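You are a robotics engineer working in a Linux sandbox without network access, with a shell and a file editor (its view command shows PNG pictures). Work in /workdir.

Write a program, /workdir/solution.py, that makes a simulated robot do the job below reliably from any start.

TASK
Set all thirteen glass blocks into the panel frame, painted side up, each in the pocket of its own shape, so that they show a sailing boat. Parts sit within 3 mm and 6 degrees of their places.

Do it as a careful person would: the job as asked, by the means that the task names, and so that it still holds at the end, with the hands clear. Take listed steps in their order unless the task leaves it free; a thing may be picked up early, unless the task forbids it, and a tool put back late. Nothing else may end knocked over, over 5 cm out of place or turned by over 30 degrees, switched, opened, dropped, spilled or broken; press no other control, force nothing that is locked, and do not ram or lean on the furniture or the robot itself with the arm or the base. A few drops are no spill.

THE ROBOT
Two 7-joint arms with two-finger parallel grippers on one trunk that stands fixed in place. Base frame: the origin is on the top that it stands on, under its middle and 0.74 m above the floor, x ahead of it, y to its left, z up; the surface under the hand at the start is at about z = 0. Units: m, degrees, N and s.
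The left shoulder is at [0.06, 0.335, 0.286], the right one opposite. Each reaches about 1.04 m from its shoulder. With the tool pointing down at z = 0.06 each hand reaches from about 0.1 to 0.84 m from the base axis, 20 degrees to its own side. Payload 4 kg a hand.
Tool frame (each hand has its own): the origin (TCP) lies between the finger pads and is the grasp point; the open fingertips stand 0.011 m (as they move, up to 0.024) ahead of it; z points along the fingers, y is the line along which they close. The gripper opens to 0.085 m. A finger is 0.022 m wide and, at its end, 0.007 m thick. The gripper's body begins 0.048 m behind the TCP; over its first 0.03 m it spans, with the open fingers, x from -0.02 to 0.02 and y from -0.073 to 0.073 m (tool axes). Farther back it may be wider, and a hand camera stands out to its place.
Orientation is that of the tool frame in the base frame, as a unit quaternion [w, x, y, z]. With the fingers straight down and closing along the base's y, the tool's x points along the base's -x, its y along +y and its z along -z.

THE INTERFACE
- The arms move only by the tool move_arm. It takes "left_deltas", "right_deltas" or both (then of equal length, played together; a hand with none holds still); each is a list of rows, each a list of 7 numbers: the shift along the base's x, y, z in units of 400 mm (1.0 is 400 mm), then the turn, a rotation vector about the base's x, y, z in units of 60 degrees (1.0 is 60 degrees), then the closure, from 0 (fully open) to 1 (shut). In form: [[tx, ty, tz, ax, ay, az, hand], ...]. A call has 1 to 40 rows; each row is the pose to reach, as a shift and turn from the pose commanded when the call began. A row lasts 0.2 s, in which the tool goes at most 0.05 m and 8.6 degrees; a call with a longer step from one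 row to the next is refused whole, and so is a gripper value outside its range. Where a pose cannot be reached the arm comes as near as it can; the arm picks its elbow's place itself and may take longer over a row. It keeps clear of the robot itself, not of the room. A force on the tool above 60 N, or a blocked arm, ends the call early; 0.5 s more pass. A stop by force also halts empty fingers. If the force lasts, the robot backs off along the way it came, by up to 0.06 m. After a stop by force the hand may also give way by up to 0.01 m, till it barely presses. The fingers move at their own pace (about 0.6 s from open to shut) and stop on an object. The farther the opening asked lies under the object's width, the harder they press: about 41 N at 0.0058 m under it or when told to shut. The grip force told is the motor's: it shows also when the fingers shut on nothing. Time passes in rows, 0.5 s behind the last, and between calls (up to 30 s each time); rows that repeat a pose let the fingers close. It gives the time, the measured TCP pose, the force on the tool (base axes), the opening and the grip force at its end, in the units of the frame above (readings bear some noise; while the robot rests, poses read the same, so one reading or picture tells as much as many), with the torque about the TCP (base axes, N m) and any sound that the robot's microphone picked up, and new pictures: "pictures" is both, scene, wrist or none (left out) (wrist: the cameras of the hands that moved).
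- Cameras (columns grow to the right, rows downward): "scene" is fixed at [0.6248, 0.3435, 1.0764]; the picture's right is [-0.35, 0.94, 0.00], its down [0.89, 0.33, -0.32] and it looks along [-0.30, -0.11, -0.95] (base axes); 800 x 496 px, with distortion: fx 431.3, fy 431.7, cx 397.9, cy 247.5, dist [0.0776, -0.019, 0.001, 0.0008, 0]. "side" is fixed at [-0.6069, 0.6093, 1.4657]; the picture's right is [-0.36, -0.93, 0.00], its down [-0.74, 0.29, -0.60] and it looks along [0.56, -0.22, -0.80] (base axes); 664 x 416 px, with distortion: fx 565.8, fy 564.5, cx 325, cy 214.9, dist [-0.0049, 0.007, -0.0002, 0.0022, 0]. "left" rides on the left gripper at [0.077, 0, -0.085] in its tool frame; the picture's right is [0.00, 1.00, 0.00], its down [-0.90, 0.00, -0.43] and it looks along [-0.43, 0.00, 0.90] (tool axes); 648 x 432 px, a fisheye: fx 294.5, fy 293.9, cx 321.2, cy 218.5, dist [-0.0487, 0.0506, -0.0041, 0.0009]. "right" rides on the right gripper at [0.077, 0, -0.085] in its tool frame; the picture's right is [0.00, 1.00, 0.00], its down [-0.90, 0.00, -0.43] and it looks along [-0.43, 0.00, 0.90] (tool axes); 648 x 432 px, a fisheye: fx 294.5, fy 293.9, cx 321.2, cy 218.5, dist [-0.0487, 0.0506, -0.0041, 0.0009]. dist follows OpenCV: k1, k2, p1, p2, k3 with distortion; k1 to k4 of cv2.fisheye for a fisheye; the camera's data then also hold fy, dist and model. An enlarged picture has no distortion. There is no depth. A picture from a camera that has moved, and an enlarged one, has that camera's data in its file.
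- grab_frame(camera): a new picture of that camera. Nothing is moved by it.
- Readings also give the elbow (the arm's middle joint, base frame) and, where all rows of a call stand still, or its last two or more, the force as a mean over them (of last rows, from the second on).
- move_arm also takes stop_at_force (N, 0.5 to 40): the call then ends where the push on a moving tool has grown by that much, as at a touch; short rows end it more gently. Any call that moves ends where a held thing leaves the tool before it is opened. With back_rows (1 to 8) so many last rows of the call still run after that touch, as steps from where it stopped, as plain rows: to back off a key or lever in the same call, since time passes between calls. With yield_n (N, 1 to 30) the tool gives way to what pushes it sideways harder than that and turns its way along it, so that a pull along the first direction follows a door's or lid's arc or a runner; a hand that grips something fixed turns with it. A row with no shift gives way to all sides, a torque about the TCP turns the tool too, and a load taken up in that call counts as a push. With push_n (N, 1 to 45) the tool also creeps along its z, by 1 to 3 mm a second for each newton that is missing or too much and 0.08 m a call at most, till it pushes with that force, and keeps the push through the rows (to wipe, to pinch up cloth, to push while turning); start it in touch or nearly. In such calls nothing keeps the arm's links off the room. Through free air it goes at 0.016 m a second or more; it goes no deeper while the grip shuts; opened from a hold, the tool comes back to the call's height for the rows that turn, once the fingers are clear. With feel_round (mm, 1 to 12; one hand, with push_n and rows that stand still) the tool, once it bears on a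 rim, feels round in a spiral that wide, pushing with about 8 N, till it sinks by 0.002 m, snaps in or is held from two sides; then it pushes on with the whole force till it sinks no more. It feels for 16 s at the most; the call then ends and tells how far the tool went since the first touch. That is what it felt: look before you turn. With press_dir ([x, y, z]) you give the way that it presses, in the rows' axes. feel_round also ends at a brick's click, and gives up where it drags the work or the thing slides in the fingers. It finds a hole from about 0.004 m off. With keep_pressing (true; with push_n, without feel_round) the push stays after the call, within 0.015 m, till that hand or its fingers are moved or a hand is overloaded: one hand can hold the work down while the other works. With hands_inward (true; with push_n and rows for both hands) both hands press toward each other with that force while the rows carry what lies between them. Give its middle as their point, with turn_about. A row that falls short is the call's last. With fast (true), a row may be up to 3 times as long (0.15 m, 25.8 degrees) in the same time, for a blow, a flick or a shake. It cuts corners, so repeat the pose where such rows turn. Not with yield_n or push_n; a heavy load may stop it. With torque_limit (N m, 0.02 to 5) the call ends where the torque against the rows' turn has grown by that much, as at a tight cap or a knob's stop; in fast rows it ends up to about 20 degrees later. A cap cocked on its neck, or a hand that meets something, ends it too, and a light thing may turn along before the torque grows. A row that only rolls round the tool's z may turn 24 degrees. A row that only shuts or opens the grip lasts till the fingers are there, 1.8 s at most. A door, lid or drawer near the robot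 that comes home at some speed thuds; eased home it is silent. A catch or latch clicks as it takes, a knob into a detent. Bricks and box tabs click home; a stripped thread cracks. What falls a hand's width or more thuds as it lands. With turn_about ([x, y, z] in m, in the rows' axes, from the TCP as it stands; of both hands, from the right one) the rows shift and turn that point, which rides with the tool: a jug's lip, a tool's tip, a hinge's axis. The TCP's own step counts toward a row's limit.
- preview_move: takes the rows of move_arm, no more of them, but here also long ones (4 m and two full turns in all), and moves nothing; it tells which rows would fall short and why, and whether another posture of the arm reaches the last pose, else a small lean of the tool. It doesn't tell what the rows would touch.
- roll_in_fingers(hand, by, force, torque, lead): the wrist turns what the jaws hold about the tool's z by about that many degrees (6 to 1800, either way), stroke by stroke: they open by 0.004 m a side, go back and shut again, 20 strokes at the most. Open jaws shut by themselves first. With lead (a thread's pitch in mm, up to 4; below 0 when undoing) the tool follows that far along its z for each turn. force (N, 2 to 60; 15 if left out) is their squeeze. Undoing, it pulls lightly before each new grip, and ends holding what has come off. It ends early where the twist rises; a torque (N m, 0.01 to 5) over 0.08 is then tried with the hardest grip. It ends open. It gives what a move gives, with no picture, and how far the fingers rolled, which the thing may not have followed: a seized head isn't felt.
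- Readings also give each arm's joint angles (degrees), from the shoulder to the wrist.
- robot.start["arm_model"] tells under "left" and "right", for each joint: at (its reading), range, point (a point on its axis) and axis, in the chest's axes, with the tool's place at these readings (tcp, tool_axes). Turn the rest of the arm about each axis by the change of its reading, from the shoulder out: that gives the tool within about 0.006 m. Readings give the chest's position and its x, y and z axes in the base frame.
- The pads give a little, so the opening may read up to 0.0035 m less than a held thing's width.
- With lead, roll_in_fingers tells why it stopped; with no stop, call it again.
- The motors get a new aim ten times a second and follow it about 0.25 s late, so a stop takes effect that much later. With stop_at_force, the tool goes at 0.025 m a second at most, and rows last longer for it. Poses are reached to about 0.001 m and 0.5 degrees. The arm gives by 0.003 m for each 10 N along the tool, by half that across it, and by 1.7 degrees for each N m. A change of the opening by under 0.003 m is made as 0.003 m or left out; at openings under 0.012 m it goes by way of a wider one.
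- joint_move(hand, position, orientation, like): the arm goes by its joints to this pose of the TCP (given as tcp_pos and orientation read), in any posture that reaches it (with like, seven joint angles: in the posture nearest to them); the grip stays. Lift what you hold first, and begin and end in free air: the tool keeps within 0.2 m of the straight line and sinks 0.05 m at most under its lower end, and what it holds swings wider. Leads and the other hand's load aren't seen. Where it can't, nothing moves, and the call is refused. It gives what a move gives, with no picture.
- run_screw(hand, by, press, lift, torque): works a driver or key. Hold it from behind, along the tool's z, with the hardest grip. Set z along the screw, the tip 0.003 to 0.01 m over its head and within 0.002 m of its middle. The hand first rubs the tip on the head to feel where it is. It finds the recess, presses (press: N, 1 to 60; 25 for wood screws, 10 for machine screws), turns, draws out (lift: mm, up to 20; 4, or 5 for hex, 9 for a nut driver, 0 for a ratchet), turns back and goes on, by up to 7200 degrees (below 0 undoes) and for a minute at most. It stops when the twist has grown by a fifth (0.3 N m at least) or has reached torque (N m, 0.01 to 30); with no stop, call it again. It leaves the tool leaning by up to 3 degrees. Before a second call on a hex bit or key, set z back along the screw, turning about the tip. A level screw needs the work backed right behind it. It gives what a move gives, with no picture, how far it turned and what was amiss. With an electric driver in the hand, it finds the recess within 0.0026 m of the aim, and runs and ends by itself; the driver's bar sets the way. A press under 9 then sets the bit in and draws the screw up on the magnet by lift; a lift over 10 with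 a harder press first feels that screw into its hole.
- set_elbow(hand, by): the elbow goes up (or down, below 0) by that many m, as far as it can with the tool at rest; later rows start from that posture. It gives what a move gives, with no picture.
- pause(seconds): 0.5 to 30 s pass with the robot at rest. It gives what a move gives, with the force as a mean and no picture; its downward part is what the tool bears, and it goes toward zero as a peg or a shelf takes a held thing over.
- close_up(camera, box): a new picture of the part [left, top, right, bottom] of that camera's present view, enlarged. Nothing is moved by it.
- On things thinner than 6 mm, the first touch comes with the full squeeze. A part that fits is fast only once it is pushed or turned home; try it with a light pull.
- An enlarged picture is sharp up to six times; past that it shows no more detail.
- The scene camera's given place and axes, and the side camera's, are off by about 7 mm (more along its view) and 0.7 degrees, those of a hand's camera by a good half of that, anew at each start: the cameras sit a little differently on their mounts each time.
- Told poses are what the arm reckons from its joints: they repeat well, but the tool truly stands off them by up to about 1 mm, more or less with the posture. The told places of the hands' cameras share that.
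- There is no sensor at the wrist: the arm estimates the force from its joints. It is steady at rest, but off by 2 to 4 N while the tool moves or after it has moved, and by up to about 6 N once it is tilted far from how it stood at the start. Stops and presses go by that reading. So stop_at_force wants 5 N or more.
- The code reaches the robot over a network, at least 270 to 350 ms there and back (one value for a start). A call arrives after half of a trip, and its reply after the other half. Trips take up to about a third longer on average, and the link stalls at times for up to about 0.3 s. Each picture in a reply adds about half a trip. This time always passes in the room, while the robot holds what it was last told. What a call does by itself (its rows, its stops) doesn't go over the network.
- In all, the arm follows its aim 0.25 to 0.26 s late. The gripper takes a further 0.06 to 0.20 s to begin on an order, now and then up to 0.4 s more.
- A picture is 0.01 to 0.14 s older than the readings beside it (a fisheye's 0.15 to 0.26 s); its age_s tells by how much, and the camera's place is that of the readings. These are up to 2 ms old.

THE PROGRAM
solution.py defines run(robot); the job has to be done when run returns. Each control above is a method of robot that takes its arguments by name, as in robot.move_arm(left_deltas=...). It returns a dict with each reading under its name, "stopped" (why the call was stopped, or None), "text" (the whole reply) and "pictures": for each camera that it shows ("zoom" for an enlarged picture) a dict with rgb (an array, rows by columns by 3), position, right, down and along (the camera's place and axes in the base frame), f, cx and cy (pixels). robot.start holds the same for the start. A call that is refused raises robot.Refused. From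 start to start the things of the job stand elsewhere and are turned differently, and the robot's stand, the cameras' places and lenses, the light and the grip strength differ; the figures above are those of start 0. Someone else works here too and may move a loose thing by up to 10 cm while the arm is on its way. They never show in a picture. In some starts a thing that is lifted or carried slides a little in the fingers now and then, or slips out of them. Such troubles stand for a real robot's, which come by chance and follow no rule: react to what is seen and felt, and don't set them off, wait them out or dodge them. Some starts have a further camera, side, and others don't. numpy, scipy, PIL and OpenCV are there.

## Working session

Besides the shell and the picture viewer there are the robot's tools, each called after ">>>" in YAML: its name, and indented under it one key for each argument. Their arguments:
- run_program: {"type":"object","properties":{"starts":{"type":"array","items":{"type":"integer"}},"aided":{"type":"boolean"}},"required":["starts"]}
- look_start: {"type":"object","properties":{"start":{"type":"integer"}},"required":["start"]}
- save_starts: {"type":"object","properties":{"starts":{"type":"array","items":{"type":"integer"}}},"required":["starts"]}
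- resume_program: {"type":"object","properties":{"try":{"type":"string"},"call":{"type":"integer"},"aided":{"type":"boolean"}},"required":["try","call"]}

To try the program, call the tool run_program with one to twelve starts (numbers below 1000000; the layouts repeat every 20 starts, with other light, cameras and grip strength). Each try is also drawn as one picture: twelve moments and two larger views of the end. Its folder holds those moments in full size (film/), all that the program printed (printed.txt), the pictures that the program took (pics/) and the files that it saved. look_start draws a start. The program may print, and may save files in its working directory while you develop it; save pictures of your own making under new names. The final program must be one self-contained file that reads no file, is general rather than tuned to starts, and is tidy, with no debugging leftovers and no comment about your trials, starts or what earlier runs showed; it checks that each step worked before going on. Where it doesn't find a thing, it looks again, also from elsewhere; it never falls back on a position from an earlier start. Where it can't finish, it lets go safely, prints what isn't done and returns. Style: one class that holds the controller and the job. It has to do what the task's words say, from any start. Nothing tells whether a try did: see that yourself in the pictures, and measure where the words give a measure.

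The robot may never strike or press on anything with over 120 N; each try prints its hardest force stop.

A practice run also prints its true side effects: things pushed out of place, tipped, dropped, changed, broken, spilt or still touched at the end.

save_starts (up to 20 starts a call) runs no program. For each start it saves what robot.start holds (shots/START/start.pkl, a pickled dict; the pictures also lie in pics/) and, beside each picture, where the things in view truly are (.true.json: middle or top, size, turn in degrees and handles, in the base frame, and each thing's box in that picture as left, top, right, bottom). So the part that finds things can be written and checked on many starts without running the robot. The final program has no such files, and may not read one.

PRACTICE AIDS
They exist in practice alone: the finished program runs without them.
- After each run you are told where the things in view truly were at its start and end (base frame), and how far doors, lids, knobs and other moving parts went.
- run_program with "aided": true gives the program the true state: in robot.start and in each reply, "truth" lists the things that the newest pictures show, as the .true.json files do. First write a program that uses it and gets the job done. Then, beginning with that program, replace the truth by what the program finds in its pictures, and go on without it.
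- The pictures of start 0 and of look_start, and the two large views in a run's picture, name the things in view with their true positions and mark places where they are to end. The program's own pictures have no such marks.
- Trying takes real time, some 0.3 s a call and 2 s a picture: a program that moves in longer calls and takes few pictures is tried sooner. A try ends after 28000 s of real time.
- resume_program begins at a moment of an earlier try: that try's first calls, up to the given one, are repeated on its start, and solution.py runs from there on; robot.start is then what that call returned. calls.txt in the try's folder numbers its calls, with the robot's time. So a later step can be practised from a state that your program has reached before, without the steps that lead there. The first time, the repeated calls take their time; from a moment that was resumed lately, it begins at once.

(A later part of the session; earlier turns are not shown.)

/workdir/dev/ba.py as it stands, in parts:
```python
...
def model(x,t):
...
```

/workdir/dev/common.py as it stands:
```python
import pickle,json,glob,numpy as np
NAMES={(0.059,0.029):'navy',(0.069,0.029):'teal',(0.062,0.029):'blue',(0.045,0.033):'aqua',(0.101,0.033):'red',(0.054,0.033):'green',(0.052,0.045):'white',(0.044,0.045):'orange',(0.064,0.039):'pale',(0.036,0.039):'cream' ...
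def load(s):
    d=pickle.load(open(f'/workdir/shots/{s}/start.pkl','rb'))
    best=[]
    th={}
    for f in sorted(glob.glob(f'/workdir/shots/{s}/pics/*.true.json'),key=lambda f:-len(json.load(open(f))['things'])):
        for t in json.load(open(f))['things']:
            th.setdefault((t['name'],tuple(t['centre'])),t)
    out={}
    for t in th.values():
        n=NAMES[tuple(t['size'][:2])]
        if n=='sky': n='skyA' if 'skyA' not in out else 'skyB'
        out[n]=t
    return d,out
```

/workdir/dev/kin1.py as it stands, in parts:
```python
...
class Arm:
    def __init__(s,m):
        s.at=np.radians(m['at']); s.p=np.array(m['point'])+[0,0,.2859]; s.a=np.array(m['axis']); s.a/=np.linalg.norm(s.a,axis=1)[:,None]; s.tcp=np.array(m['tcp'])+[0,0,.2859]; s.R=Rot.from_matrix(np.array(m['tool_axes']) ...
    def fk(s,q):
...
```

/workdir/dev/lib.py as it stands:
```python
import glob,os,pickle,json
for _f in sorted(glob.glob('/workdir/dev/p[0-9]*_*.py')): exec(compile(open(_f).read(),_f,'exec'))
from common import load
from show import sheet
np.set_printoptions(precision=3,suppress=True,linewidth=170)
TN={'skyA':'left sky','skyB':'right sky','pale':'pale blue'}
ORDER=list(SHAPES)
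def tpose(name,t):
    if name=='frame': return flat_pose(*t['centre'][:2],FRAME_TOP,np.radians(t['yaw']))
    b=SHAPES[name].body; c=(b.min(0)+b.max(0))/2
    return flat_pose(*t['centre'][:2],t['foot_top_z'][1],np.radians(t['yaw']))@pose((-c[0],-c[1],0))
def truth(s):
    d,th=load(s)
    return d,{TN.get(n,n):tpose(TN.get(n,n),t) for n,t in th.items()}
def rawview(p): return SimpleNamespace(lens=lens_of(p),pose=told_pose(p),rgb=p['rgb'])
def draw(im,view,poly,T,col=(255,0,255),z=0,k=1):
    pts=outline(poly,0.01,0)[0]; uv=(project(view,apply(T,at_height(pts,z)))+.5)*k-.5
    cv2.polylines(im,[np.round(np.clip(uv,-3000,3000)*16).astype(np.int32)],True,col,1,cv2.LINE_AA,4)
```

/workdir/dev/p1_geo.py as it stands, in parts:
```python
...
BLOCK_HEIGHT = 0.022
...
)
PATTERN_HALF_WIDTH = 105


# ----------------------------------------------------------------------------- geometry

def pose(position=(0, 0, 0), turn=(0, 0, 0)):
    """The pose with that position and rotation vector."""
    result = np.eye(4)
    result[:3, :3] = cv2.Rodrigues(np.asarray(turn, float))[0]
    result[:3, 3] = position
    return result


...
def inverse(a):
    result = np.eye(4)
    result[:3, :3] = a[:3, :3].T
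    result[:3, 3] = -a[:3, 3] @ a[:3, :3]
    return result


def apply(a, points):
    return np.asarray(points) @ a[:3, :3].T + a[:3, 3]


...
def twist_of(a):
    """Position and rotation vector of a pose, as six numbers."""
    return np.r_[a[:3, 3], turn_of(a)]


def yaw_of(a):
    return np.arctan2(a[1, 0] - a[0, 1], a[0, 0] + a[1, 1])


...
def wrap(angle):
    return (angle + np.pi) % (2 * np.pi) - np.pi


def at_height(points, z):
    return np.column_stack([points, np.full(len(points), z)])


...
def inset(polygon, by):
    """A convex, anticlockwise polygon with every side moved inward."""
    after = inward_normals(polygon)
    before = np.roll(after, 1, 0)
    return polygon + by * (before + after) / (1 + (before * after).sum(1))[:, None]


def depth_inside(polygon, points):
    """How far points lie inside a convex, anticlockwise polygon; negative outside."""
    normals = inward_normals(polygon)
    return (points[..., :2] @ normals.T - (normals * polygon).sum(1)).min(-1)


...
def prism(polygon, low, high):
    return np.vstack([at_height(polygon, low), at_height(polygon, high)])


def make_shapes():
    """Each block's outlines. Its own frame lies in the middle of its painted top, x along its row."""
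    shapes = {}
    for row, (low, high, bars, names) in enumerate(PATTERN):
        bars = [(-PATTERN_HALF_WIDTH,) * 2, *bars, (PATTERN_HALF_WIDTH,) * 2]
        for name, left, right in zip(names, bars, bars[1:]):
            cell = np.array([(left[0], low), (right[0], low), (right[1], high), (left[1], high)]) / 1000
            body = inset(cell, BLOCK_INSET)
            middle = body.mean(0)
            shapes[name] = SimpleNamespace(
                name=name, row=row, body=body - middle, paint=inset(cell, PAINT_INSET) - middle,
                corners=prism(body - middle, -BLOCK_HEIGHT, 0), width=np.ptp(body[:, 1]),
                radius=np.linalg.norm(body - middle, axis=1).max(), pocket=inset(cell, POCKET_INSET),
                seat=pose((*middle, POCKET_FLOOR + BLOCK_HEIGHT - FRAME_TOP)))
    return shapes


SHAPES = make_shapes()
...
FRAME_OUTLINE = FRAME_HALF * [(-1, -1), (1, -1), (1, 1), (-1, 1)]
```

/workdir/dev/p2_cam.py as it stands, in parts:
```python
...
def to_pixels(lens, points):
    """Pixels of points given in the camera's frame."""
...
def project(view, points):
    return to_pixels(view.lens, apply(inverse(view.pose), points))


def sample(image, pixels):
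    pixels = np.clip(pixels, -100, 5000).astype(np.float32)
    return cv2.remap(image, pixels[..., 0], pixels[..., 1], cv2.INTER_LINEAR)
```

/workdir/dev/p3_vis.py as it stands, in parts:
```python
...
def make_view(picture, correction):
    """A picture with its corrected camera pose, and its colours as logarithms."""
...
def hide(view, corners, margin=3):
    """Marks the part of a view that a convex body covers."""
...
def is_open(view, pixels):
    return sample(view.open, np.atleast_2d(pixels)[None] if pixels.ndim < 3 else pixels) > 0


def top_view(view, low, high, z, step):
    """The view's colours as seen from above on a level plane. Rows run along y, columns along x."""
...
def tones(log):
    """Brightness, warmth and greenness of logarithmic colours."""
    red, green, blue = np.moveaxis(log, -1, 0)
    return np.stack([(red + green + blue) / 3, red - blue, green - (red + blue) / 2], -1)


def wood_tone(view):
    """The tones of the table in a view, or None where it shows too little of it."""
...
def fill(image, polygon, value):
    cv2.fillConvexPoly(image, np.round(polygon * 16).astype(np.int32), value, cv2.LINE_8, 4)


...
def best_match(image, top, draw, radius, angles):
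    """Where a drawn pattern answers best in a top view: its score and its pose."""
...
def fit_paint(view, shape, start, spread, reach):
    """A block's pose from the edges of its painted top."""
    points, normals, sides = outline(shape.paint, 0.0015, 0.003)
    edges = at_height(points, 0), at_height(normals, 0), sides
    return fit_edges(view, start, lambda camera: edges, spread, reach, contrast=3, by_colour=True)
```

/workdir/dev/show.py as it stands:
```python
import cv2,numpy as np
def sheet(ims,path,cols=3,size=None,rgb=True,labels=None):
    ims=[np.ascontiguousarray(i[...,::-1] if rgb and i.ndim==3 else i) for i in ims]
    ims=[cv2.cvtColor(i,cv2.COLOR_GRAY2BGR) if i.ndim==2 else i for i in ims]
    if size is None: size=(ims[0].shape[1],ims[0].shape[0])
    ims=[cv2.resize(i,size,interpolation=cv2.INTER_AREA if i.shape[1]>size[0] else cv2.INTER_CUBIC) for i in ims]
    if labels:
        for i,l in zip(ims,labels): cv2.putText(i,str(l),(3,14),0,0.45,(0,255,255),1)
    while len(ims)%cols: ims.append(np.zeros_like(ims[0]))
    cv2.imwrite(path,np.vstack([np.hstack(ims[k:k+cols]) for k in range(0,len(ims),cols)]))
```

```bash
cd /workdir/dev; cat > t_col.py <<'EOF'
from lib import *
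C=pickle.load(open('corr.pkl','rb'))
st={n:[] for n in SHAPES}; st['wood']=[]; W=[]
for s in range(60):
    d,T=truth(s)
    for c,p in d['pictures'].items():
        if (s,c) not in C: continue
        v=make_view(p,C[s,c]); v.wood=wood_tone(v); W.append(v.wood)
        for n,sh in SHAPES.items():
            f=fit_paint(v,sh,T[n],[.004,.004,.0005,.003,.003,.02],0.004)
            if f.support<.85 or f.count<60: continue
            pts=np.vstack([sh.paint*k for k in(0,.25,.5)])
            col=np.median(sample(v.log,project(v,apply(f.pose,at_height(pts,0)))[None])[0],0)
            st[n].append(np.r_[tones(col)-v.wood,c in('left','right')])
print('wood',np.percentile(W,[0,5,50,95,100],axis=0).T)
for n,a in st.items():
    if not a: continue
    a=np.array(a); print('%-10s'%n,len(a),' | '.join(' '.join('%5.2f'%x for x in np.percentile(a[:,k],[1,10,50,90,99])) for k in range(3)))
EOF
time python3 t_col.py
```

```text
wood [[4.732 4.834 4.993 5.181 5.337]
 [0.235 0.347 0.44  0.539 0.575]
 [0.034 0.047 0.067 0.085 0.109]]
blue       5  0.42  0.44  0.56  0.60  0.60 | -0.50 -0.49 -0.47 -0.45 -0.44 | -0.08 -0.08 -0.07 -0.05 -0.05
aqua       26 -0.25 -0.16 -0.10 -0.02  0.07 | -0.92 -0.91 -0.89 -0.87 -0.83 |  0.17  0.17  0.18  0.19  0.19
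green      1 -0.52 -0.52 -0.52 -0.52 -0.52 | -0.59 -0.59 -0.59 -0.59 -0.59 |  0.38  0.38  0.38  0.38  0.38
left sky   78 -0.13 -0.07  0.09  0.16  0.21 | -0.80 -0.80 -0.77 -0.74 -0.71 | -0.01 -0.00  0.01  0.02  0.02
white      171  0.13  0.19  0.33  0.41  0.51 | -0.43 -0.36 -0.35 -0.33 -0.32 | -0.05 -0.05 -0.05 -0.04 -0.04
orange     3 -0.32 -0.32 -0.30  0.35  0.50 | -0.22 -0.03  0.82  0.82  0.82 | -0.09 -0.09 -0.09 -0.09 -0.09
right sky  13 -0.13 -0.07 -0.00  0.50  0.59 | -0.97 -0.94 -0.93 -0.47 -0.37 | -0.07 -0.06  0.01  0.02  0.02
pale blue  96 -0.05 -0.00  0.15  0.26  0.57 | -0.71 -0.70 -0.68 -0.65 -0.42 | -0.07 -0.01 -0.01  0.00  0.01
cream      163  0.02  0.11  0.21  0.27  0.33 | -0.22 -0.20 -0.18 -0.17 -0.15 | -0.01 -0.01 -0.00  0.00  0.02
yellow     120 -0.71 -0.30 -0.17 -0.11 -0.03 |  0.58  0.73  0.82  0.94  0.98 |  0.24  0.31  0.35  0.41  0.43
real	0m23.806s
user	0m22.426s
sys	0m0.304s
```

```bash
cd /workdir/dev; cat > t_col.py <<'EOF'
from lib import *
C=pickle.load(open('corr.pkl','rb'))
st={n:[] for n in SHAPES}; W=[]
for s in range(60):
    d,T=truth(s)
    for c,p in d['pictures'].items():
        if (s,c) not in C: continue
        v=make_view(p,C[s,c]); v.wood=wood_tone(v)
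        for n,sh in SHAPES.items():
            pts=np.vstack([sh.paint*k for k in(0,.25,.5)]); uv=project(v,apply(T[n],at_height(pts,0)))
            if not is_open(v,uv).all(): continue
            cols=tones(sample(v.log,uv[None])[0])
            st[n].append(np.r_[np.median(cols,0)-v.wood,c in('left','right')])
im=np.full((900,1800,3),255,np.uint8)
for n,a in st.items():
    a=np.array(a); m=np.median(a,0); good=np.linalg.norm((a-m)[:,1:3],axis=1)<0.1+0.2*np.linalg.norm(m[1:3]); b=a[good]
    print('%-10s'%n,len(a),len(b),' | '.join(' '.join('%5.2f'%x for x in np.percentile(b[:,k],[1,10,50,90,99])) for k in range(3)))
EOF
time python3 t_col.py
```

```text
navy       212 203 -0.87 -0.73 -0.62 -0.54 -0.42 | -1.46 -1.29 -1.16 -1.04 -0.93 | -0.24 -0.23 -0.23 -0.22 -0.20
teal       190 181 -0.78 -0.50 -0.34 -0.23 -0.16 | -1.36 -1.27 -1.18 -1.08 -0.91 |  0.22  0.30  0.35  0.40  0.44
blue       182 172 -0.67 -0.55 -0.41 -0.30 -0.14 | -1.45 -1.38 -1.30 -1.18 -1.05 | -0.11 -0.10 -0.07 -0.05 -0.04
aqua       213 198 -0.76 -0.23 -0.08  0.02  0.10 | -0.93 -0.91 -0.89 -0.84 -0.69 |  0.10  0.17  0.18  0.19  0.20
red        228 206 -0.77 -0.71 -0.61 -0.52 -0.47 |  0.47  0.54  0.63  0.74  0.81 | -0.55 -0.52 -0.48 -0.44 -0.41
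green      166 164 -0.53 -0.39 -0.25 -0.18 -0.11 | -0.64 -0.63 -0.61 -0.57 -0.53 |  0.31  0.34  0.39  0.41  0.42
left sky   192 189 -0.17 -0.04  0.10  0.17  0.25 | -0.80 -0.79 -0.77 -0.74 -0.63 | -0.01 -0.00  0.01  0.02  0.02
white      206 206 -0.91  0.18  0.32  0.41  0.51 | -0.42 -0.36 -0.35 -0.33 -0.27 | -0.05 -0.05 -0.05 -0.04 -0.04
orange     192 183 -0.69 -0.42 -0.27 -0.19 -0.12 |  0.58  0.64  0.73  0.81  0.84 | -0.14 -0.13 -0.11 -0.09 -0.07
right sky  181 171 -0.33 -0.13 -0.01  0.07  0.11 | -0.96 -0.95 -0.93 -0.90 -0.76 | -0.02  0.00  0.01  0.02  0.03
pale blue  210 203 -0.06  0.00  0.14  0.23  0.34 | -0.70 -0.70 -0.68 -0.66 -0.63 | -0.02 -0.01 -0.01 -0.00  0.01
cream      211 209 -1.31  0.06  0.21  0.28  0.33 | -0.27 -0.20 -0.18 -0.17 -0.15 | -0.05 -0.01 -0.00  0.00  0.02
yellow     210 194 -0.37 -0.27 -0.17 -0.10 -0.03 |  0.60  0.72  0.81  0.93  0.99 |  0.27  0.31  0.35  0.40  0.44
real	0m3.365s
user	0m2.933s
sys	0m0.292s
```

```bash
cd /workdir/dev; python3 - <<'EOF'
s=open('p1_geo.py').read()
s=s.replace('''PATTERN_HALF_WIDTH = 105
''','''PATTERN_HALF_WIDTH = 105
# Each paint's brightness, warmth and greenness (see `tones`), less those of the wooden table.
PAINTS = {
    "navy": (-0.62, -1.18, -0.23), "teal": (-0.34, -1.19, 0.35), "blue": (-0.41, -1.31, -0.07),
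    "aqua": (-0.08, -0.89, 0.18), "red": (-0.61, 0.64, -0.48), "green": (-0.25, -0.61, 0.39),
    "left sky": (0.10, -0.77, 0.01), "white": (0.32, -0.35, -0.05), "orange": (-0.27, 0.73, -0.11),
    "right sky": (-0.01, -0.93, 0.01), "pale blue": (0.14, -0.68, -0.01), "cream": (0.21, -0.18, 0.0),
    "yellow": (-0.17, 0.82, 0.35),
}
''')
s=s.replace("seat=pose((*middle","tone=np.array(PAINTS[name]), seat=pose((*middle")
open('p1_geo.py','w').write(s)
EOF
cat > p4_det.py <<'EOF'

def colour_gap(colours, tone, brightness=0.3):
    """The squared distance of colours from a paint's tone, in units of its usual scatter."""
    strength = np.hypot(tone[1], tone[2])
    spread = np.array([brightness, 0.04 + 0.1 * strength, 0.03 + 0.05 * strength], np.float32)
    return (((colours - tone.astype(np.float32)) / spread) ** 2).sum(-1)


def search_blocks(view, names, low, high, z=BLOCK_HEIGHT, step=0.002):
    """Rough sightings of level painted tops at one height: each a name, a pose and a score (0 to 1)."""
    top = top_view(view, low, high, z, step)
    colours = tones(top.log) - view.wood.astype(np.float32)
    core, sightings = 2 * round(0.007 / step) + 1, []
    for name in names:
        shape = SHAPES[name]
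        like = np.exp(-colour_gap(colours, shape.tone) / 8) * top.seen
        wide = 2 * round((shape.radius + 0.02) / step) + 1
        inner = cv2.blur(like, (core, core))
        answer = (inner - cv2.blur(like, (wide, wide))) * (inner > 0.45)
        for _ in range(3):
            _, height, _, place = cv2.minMaxLoc(answer)
            if height < 0.25:
                break
            cv2.circle(answer, place, round(1.5 * shape.radius / step), 0, -1)
            sightings.append(match_block(top, colours, shape, np.array(place), core // 2))
    return [sighting for sighting in sightings if sighting.score > 0.3]


def match_block(top, colours, shape, place, core):
    """Lays a shape over the patch of even colour around one place of a top view."""
    def around(half):
        first = np.maximum(place - half, 0)
        return first, np.s_[first[1]:place[1] + half + 1, first[0]:place[0] + half + 1]

    def draw(pattern, placed):
        fill(pattern, placed(inset(shape.paint, -0.008)), -1)
        fill(pattern, placed(inset(shape.paint, -0.4 * top.step)), 0)
        fill(pattern, placed(inset(shape.paint, 0.6 * top.step)), 1)

    tone = np.median(colours[around(core)[1]].reshape(-1, 3), 0)
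    first, window = around(round((2 * shape.radius + 0.01) / top.step))
    like = np.exp(-colour_gap(colours[window], tone, brightness=0.1) / 12)
    like = ((like - 0.5) * top.seen[window]).astype(np.float32)
    patch = SimpleNamespace(low=top.low + first * top.step, step=top.step, z=top.z)
    radius = shape.radius + 0.01
    _, rough = best_match(like, patch, draw, radius, np.radians(np.arange(0, 360, 7.5)))
    score, found = best_match(like, patch, draw, radius, yaw_of(rough) + np.radians([-5, -2.5, 0, 2.5, 5]))
    return SimpleNamespace(name=shape.name, pose=found, score=score - 0.02 * colour_gap(tone, shape.tone))

EOF
cat > t_det.py <<'EOF'
from lib import *
import time
C=pickle.load(open('corr.pkl','rb'))
good=[];bad=[];miss=0;tot=0;errs=[]
t0=time.time();nv=0
for s in range(0,60):
    d,T=truth(s); seen=set()
    for c,p in d['pictures'].items():
        if (s,c) not in C or (s>=20 and c!='scene'): continue
        v=make_view(p,C[s,c]); v.wood=wood_tone(v); hide(v,apply(T['frame'],prism(FRAME_OUTLINE,-.015,0)),1); nv+=1
        for g in search_blocks(v,SHAPES,(-.05,-.6),(.95,.8)):
            e=twist_of(inverse(T[g.name])@g.pose); dy=abs(e[5]); dy=min(dy,np.pi-dy) if g.name=='yellow' else dy
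            if np.hypot(*e[:2])<.02:
                good.append(g.score); errs.append((np.hypot(*e[:2])*1000,np.degrees(dy),g.score)); 
                if g.score>.5: seen.add(g.name)
            else:
                other=[n for n in SHAPES if np.linalg.norm(T[n][:2,3]-g.pose[:2,3])<.03]
                bad.append((round(g.score,2),s,c,g.name,other,g.pose[:2,3]))
    if s<20 and len(seen)<13: print(s,'missing',set(SHAPES)-seen)
print((time.time()-t0)/nv,'s per view')
print('good',np.percentile(good,[1,5,25,50,95])); errs=np.array(errs)
for lo,hi in((.3,.5),(.5,.7),(.7,.8),(.8,1)):
    e=errs[(errs[:,2]>lo)&(errs[:,2]<=hi)]; print(lo,len(e),np.percentile(e[:,0],[50,95,100]),np.percentile(e[:,1],[50,90,95,99]))
bad.sort(key=lambda b:-b[0]); print(len(bad))
for b in [b for b in bad if not b[4]][:14]: print(b)
for b in [b for b in bad if b[4]][:5]: print(b)
EOF
time python3 t_det.py
```

```text
0.61276854903011 s per view
good [0.434 0.656 0.785 0.828 0.888]
0.3 23 [ 6.287 16.28  17.673] [  5.5  144.5  156.6  159.45]
0.5 72 [ 2.47  10.799 15.   ] [  2.5   109.45  166.65  177.645]
0.7 338 [1.756 4.142 8.529] [  2.      4.5     6.5   175.315]
0.8 915 [ 1.408  3.079 17.583] [1.5 4.  4.5 7. ]
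1455
(np.float32(0.61), 14, 'side', 'cream', [], array([0.084, 0.46 ]))
(np.float32(0.61), 19, 'side', 'white', [], array([ 0.514, -0.25 ]))
(np.float32(0.6), 8, 'scene', 'white', [], array([ 0.706, -0.556]))
(np.float32(0.6), 9, 'side', 'white', [], array([0.776, 0.43 ]))
(np.float32(0.59), 5, 'scene', 'cream', [], array([ 0.106, -0.426]))
(np.float32(0.59), 9, 'right', 'cream', [], array([0.898, 0.48 ]))
(np.float32(0.59), 11, 'side', 'white', [], array([ 0.808, -0.096]))
(np.float32(0.59), 40, 'scene', 'cream', [], array([0.28 , 0.702]))
(np.float32(0.59), 45, 'scene', 'white', [], array([ 0.704, -0.314]))
(np.float32(0.59), 45, 'scene', 'white', [], array([0.71 , 0.106]))
(np.float32(0.58), 23, 'scene', 'white', [], array([0.66 , 0.552]))
(np.float32(0.58), 42, 'scene', 'white', [], array([ 0.682, -0.42 ]))
(np.float32(0.57), 0, 'scene', 'cream', [], array([-0.04,  0.73]))
(np.float32(0.57), 16, 'scene', 'white', [], array([ 0.696, -0.376]))
(np.float32(0.85), 19, 'left', 'left sky', ['right sky'], array([0.402, 0.418]))
(np.float32(0.83), 16, 'right', 'left sky', ['right sky'], array([ 0.606, -0.286]))
(np.float32(0.83), 19, 'right', 'left sky', ['right sky'], array([0.402, 0.418]))
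(np.float32(0.83), 19, 'side', 'left sky', ['right sky'], array([0.402, 0.418]))
(np.float32(0.83), 56, 'scene', 'left sky', ['right sky'], array([ 0.606, -0.286]))
real	1m12.773s
user	1m12.026s
sys	0m0.906s
```

```bash
cd /workdir/dev; cat > p5_kin.py <<'EOF'

# ----------------------------------------------------------------------------- the robot's shape

FULL_OPENING = 0.085
FINGER_HALF_WIDTH, FINGER_THICKNESS = 0.011, 0.014
# Balls (x, y, z, radius) that enclose the trunk in the base frame and the hand in the tool frame.
TRUNK_BALLS = np.array(
    [(0, 0, 0.025, 0.054), (0.04, 0, 0.088, 0.03), (0, 0, 0.088, 0.034), (-0.07, 0, 0.088, 0.04),
     (-0.17, 0, 0.93, 0.13)] + [(0.02 - 0.31 * z, 0, z, 0.03) for z in np.arange(0.13, 0.85, 0.04)])
HAND_BALLS = np.array(
    [(0, 0, z, 0.041) for z in (-0.26, -0.22, -0.18, -0.145, -0.112)]
    + [(0.08, 0, -0.098, 0.022), (0, 0, -0.075, 0.028)]
    + [(x, side * y, z, radius) for side in (-1, 1) for x, y, z, radius in
       ((0.052, 0.026, -0.155, 0.028), (-0.04, 0.018, -0.1, 0.028), (0, 0.046, -0.074, 0.025),
        (0, 0.045, -0.038, 0.022), (0, 0.032, -0.004, 0.014))])
# Balls along the arm: the joint whose point starts the link, the fraction of the way, the radius.
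ARM_BALLS = ([(1, part, 0.054) for part in (0.25, 0.42, 0.59, 0.76)] + [(3, 0, 0.064)]
             + [(3, part, 0.048) for part in (0.3, 0.5, 0.7)] + [(3, 1, 0.052)])
FOREARM = 5
BALL_RADII = np.r_[[ball[2] for ball in ARM_BALLS], HAND_BALLS[:, 3]]
POINTING_DOWN = pose(turn=(0, np.pi, 0))


def tip_length(opening):
    """How far the fingertips stand ahead of the TCP."""
    return np.interp(opening, (0.015, 0.029, 0.045, 0.06, 0.073, 0.085),
                     (0.024, 0.0235, 0.0217, 0.019, 0.0157, 0.011))


def hand_bodies(opening):
    """The corners of convex bodies that cover the gripper, in the tool frame."""
    tip, half = tip_length(opening), opening / 2
    finger = [(half - 0.001, tip), (half + 0.014, tip), (half + 0.014, tip - 0.04), (half - 0.001, tip - 0.04)]
    link = [(half - 0.002, tip - 0.036), (half + 0.032, tip - 0.036), (0.066, -0.09), (0.005, -0.075)]
    palm = [(0, -0.046), (0.04, -0.05), (0.04, -0.08), (0, -0.08)]
    return [np.array([(x, side * y, z) for y, z in section for x in (-width, width)])
            for section, width in ((finger, 0.0115), (link, 0.02), (palm, 0.022)) for side in (-1, 1)]


def make_chain(model, chest):
    """An arm's joints in the base frame, with all of them at zero (the arm then stands straight up)."""
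    points, axes = apply(chest, model["point"]), np.array(model["axis"]) @ chest[:3, :3].T
    tool = pose(model["tcp"])
    tool[:3, :3] = Rotation.from_matrix(np.array(model["tool_axes"]).T).as_matrix()
    tool = chest @ tool
    for joint, angle in enumerate(np.radians(model["at"])):
        axes[joint] /= np.linalg.norm(axes[joint])
        back = pose(points[joint]) @ pose(turn=-angle * axes[joint]) @ pose(-points[joint])
        points, tool = np.vstack([points[:joint], apply(back, points[joint:])]), back @ tool
        axes[joint:] = axes[joint:] @ back[:3, :3].T
    cross = np.cross(np.eye(3)[None], axes[:, None])
    column = [(*points[0, :2], z, 0.05) for z in np.arange(0.02, points[1, 2] - 0.03, 0.04)]
    return SimpleNamespace(
        points=points, axes=axes, tool=tool, cross=cross, square=cross @ cross, limits=np.radians(model["range"]),
        signs=np.sign(axes.sum(1)), shoulder=np.r_[points[0, :2], points[1, 2]],
        column=np.array(column + [(*points[0, :2], points[1, 2], 0.064)]))


def forward(chain, joints):
    """Joint points, joint axes and tool poses for an array of postures."""
    turn, point = np.eye(3), np.broadcast_to(chain.points[0], joints.shape[:-1] + (3,))
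    steps = np.diff(np.vstack([chain.points, chain.tool[:3, 3]]), axis=0)
    sines, cosines = np.sin(joints)[..., None, None], np.cos(joints)[..., None, None]
    points, axes = [], []
    for joint in range(7):
        turn = turn @ (np.eye(3) + sines[..., joint, :, :] * chain.cross[joint]
                       + (1 - cosines[..., joint, :, :]) * chain.square[joint])
        points.append(point)
        axes.append(turn @ chain.axes[joint])
        point = point + turn @ steps[joint]
    tools = np.zeros(joints.shape[:-1] + (4, 4))
    tools[..., :3, :3], tools[..., :3, 3], tools[..., 3, 3] = turn @ chain.tool[:3, :3], point, 1
    return np.stack(points, -2), np.stack(axes, -2), tools


def step_towards(chain, joints, targets):
    """The least change of joints towards tool poses, as the arm makes it, and how far off they were."""
    points, axes, tools = forward(chain, joints)
    miss = np.concatenate([targets[:, :3, 3] - tools[:, :3, 3],
                           np.cross(tools[:, :3, :3], targets[:, :3, :3], axis=1).sum(2) / 2], 1)
    slopes = np.concatenate([np.cross(axes, tools[:, None, :3, 3] - points), axes], 2)
    step = slopes @ np.linalg.solve(slopes.swapaxes(1, 2) @ slopes + 1e-5 * np.eye(6), miss[..., None])
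    return joints + np.clip(step[..., 0], -0.6, 0.6), np.linalg.norm(miss, axis=1)


def solve_postures(chain, tools, swivels):
    """Postures for tool poses, with the elbow swung from its highest place: the poses' numbers and the joints."""
    index, swivel, side = (grid.ravel() for grid in np.meshgrid(np.arange(len(tools)), swivels, (1, -1)))
    tools = np.asarray(tools)[index]
    upper, fore = np.diff(chain.points[1::2, 2])
    line = tools[:, :3, 3] - (chain.tool[2, 3] - chain.points[5, 2]) * tools[:, :3, 2] - chain.shoulder
    span = np.linalg.norm(line, axis=1)[:, None]
    along = line / span
    level = np.cross((0, 0, 1), along)
    level /= np.linalg.norm(level, axis=1)[:, None]
    cosine = np.clip((upper ** 2 + span ** 2 - fore ** 2) / (2 * upper * span), -1, 0.999)
    arm = cosine * along + np.sqrt(1 - cosine ** 2) * (
        np.cos(swivel)[:, None] * np.cross(along, level) + np.sin(swivel)[:, None] * level)
    first = np.column_stack([np.arctan2(side * arm[:, 1], side * arm[:, 0]), side * np.arccos(arm[:, 2])])
    shoulder = Rotation.from_euler("ZY", first)
    x, y, z = shoulder.inv().apply(line - upper * arm).T
    second = np.column_stack([np.arctan2(y, x), np.arctan2(np.hypot(x, y), z)])
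    wrist = (shoulder * Rotation.from_euler("ZY", second)).inv().as_matrix() @ tools[:, :3, :3] @ chain.tool[:3, :3].T
    third = np.column_stack([np.arctan2(wrist[:, 1, 2], wrist[:, 0, 2]), np.arccos(np.clip(wrist[:, 2, 2], -1, 1)),
                             np.arctan2(wrist[:, 2, 1], -wrist[:, 2, 0])])
    bent_back = np.abs(third[:, 0]) > 2.2
    third[bent_back] = wrap(third[bent_back] * (1, -1, 1) + (np.pi, 0, np.pi))
    joints = np.hstack([first, second, third]) * chain.signs
    for _ in range(4):
        joints, miss = step_towards(chain, joints, tools)
    joints = wrap(joints)
    keep = (miss < 1e-3) & (np.abs(joints[:, 2]) < 2.0)
    return index[keep], joints[keep]


def follow(chain, joints, paths):
    """The postures in which the arm runs through paths of tool poses, and whether it can."""
    postures, able = [], np.ones(len(joints), bool)
    for targets in np.swapaxes(paths, 0, 1):
        before = joints
        joints, _ = step_towards(chain, joints, targets)
        joints, miss = step_towards(chain, joints, targets)
        able &= (miss < 0.03) & (np.abs(joints - before).max(1) < 0.7)
        postures.append(joints)
    return np.stack(postures, 1), able


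def ball_centres(chain, joints):
    points, _, tools = forward(chain, joints)
    arm = [points[..., joint, :] * (1 - part) + points[..., joint + 2, :] * part for joint, part, _ in ARM_BALLS]
    hand = HAND_BALLS[:, :3] @ tools[..., :3, :3].swapaxes(-1, -2) + tools[..., None, :3, 3]
    return np.concatenate([np.stack(arm, -2), hand], -2).astype(np.float32)


def arm_balls(chain, joints):
    """The balls of an arm's moving links in one or several postures."""
    centres = ball_centres(chain, joints)
    return np.concatenate([centres, np.broadcast_to(BALL_RADII[:, None], centres.shape[:-1] + (1,))], -1).reshape(-1, 4)


def ball_gap(centres, radii, others):
    """The least gap between each set of balls and some other balls."""
    others = others.astype(np.float32)
    square = (centres ** 2).sum(-1)[..., None] - 2 * centres @ others[:, :3].T + (others[:, :3] ** 2).sum(1)
    return ((np.sqrt(np.maximum(square, 0)) - others[:, 3]).min(-1) - radii).min(-1)


def hide_balls(view, balls):
    local = apply(inverse(view.pose), balls[:, :3])
    distance = np.linalg.norm(local, axis=1)
    for centre, radius, far, ahead in zip(to_pixels(view.lens, local), balls[:, 3], distance, local[:, 2]):
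        if ahead > 0.3 * far and np.abs(centre).max() < 4000:
            size = 1.1 * view.lens.focus[0] * radius / (far if view.lens.fisheye else ahead)
            cv2.circle(view.open, (int(centre[0]), int(centre[1])), int(min(size, 2000)) + 2, 0, -1)


def table_outline(views, inside):
    """The convex outline of the wooden top around a point. Beyond it there may be walls or furniture."""
    low, high, step = np.array([-0.5, -1.1]), np.array([1.3, 1.3]), 0.006
    votes = 0
    for view in views:
        top = top_view(view, low, high, 0, step)
        colours = cv2.blur(tones(top.log) - view.wood, (3, 3))
        wood = (np.abs(colours[..., 1]) < 0.13) & (np.abs(colours[..., 2]) < 0.05) & (colours[..., 0] > -0.6)
        ray = top.grid - view.pose[:3, 3]
        distance = np.linalg.norm(ray, axis=-1)
        fineness = view.lens.focus[0] * view.pose[2, 3] / distance ** 2
        votes = votes + np.where(wood, 1, -1) * top.seen * fineness * (fineness > 110)
    wood = cv2.morphologyEx((votes > 0).astype(np.uint8), cv2.MORPH_OPEN, np.ones((9, 9), np.uint8))
    _, labels = cv2.connectedComponents(cv2.dilate(wood, np.ones((7, 7), np.uint8)))
    cells = np.argwhere(wood)
    near = cells[np.linalg.norm(low + cells[:, ::-1] * step - inside, axis=1) < 0.3]
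    own = np.bincount(labels[tuple(near.T)]).argmax()
    hull = cv2.convexHull(cells[labels[tuple(cells.T)] == own][:, ::-1].astype(np.int32))
    return low + cv2.approxPolyDP(hull, 1.0, True)[:, 0] * step

EOF
cat >> lib.py <<'EOF'
def chest_of(d):
    c=pose(d['chest position']); c[:3,:3]=Rotation.from_matrix(np.array(d['chest axes']).T).as_matrix(); return c
def tool_of(r,h):
    t=pose(r[h+'_tcp_pos']); t[:3,:3]=Rotation.from_quat(np.roll(r[h+'_orientation'],-1)).as_matrix(); return t
EOF
cat > t_tab.py <<'EOF'
from lib import *
import time,sys
C=pickle.load(open('corr.pkl','rb'))
ims=[];ov=[]
for s in range(int(sys.argv[1]),int(sys.argv[1])+20):
    d,T=truth(s); ch={h:make_chain(d['arm_model'][h],chest_of(d)) for h in('left','right')}
    q={h:np.radians(d[h+'_joint angles']) for h in ch}; vs=[]
    for c,p in d['pictures'].items():
        if c=='side' and s%2: continue
        v=make_view(p,C.get((s,c),np.eye(4)))
        hide_balls(v,TRUNK_BALLS)
        for h in ch:
            hide_balls(v,ch[h].column)
            if h!=c: hide_balls(v,arm_balls(ch[h],q[h]))
            else:
                for b in hand_bodies(.085): hide(v,apply(tool_of(d,h),b))
        v.wood=wood_tone(v); vs.append(v)
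        if s in(2,6): ov.append((v.rgb*np.where(v.open[...,None],1,[1,.6,1])).astype(np.uint8))
    t0=time.time(); P=table_outline(vs,T['frame'][:2,3])
    top=top_view(vs[0],(-.5,-1.1),(1.3,1.3),0,.005); im=np.clip(np.exp(top.log)-8,0,255).astype(np.uint8)
    cv2.polylines(im,[((P-top.low)/.005).astype(np.int32)],True,(255,0,0),1); ims.append(im)
    print(s,len(P),'%.2f'%(time.time()-t0),'min depth %.3f'%min(depth_inside(P,t[:2,3]) for t in T.values()),end=' | ')
sheet(ims,'/tmp/a.png',cols=7,size=(270,360))
if ov: sheet(ov,'/tmp/b.png',cols=3,size=(640,400))
tools=np.array([tool_of(d,'left')]); i,j=solve_postures(ch['left'],tools,np.radians([-30,0,30])); print(np.degrees(j), d['left_joint angles'])
tools=np.array([tool_of(d,'right')]); i,j=solve_postures(ch['right'],tools,np.radians([-30,0,30])); print(np.degrees(j), d['right_joint angles'])
EOF
python3 t_tab.py 0
```

```text
0 10 0.08 min depth 0.116 | 1 6 0.06 min depth 0.163 | 2 10 0.07 min depth 0.116 | 3 8 0.05 min depth 0.125 | 4 12 0.07 min depth 0.083 | 5 8 0.05 min depth 0.102 | 6 9 0.06 min depth 0.139 | 7 10 0.05 min depth 0.139 | 8 6 0.07 min depth 0.105 | 9 11 0.05 min depth 0.116 | 10 12 0.07 min depth 0.177 | 11 13 0.05 min depth -0.031 | 12 10 0.07 min depth 0.151 | 13 11 0.05 min depth 0.092 | 14 11 0.07 min depth 0.118 | 15 9 0.05 min depth 0.081 | 16 9 0.07 min depth 0.088 | Traceback (most recent call last):
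  File "/workdir/dev/t_tab.py", line 19, in <module>
    t0=time.time(); P=table_outline(vs,T['frame'][:2,3])
                      ~~~~~~~~~~~~~^^^^^^^^^^^^^^^^^^^^^
  File "/workdir/dev/p5_kin.py", line 163, in table_outline
    colours = cv2.blur(tones(top.log) - view.wood, (3, 3))
                       ~~~~~~~~~~~~~~~^~~~~~~~~~~
TypeError: unsupported operand type(s) for -: 'float' and 'NoneType'
```

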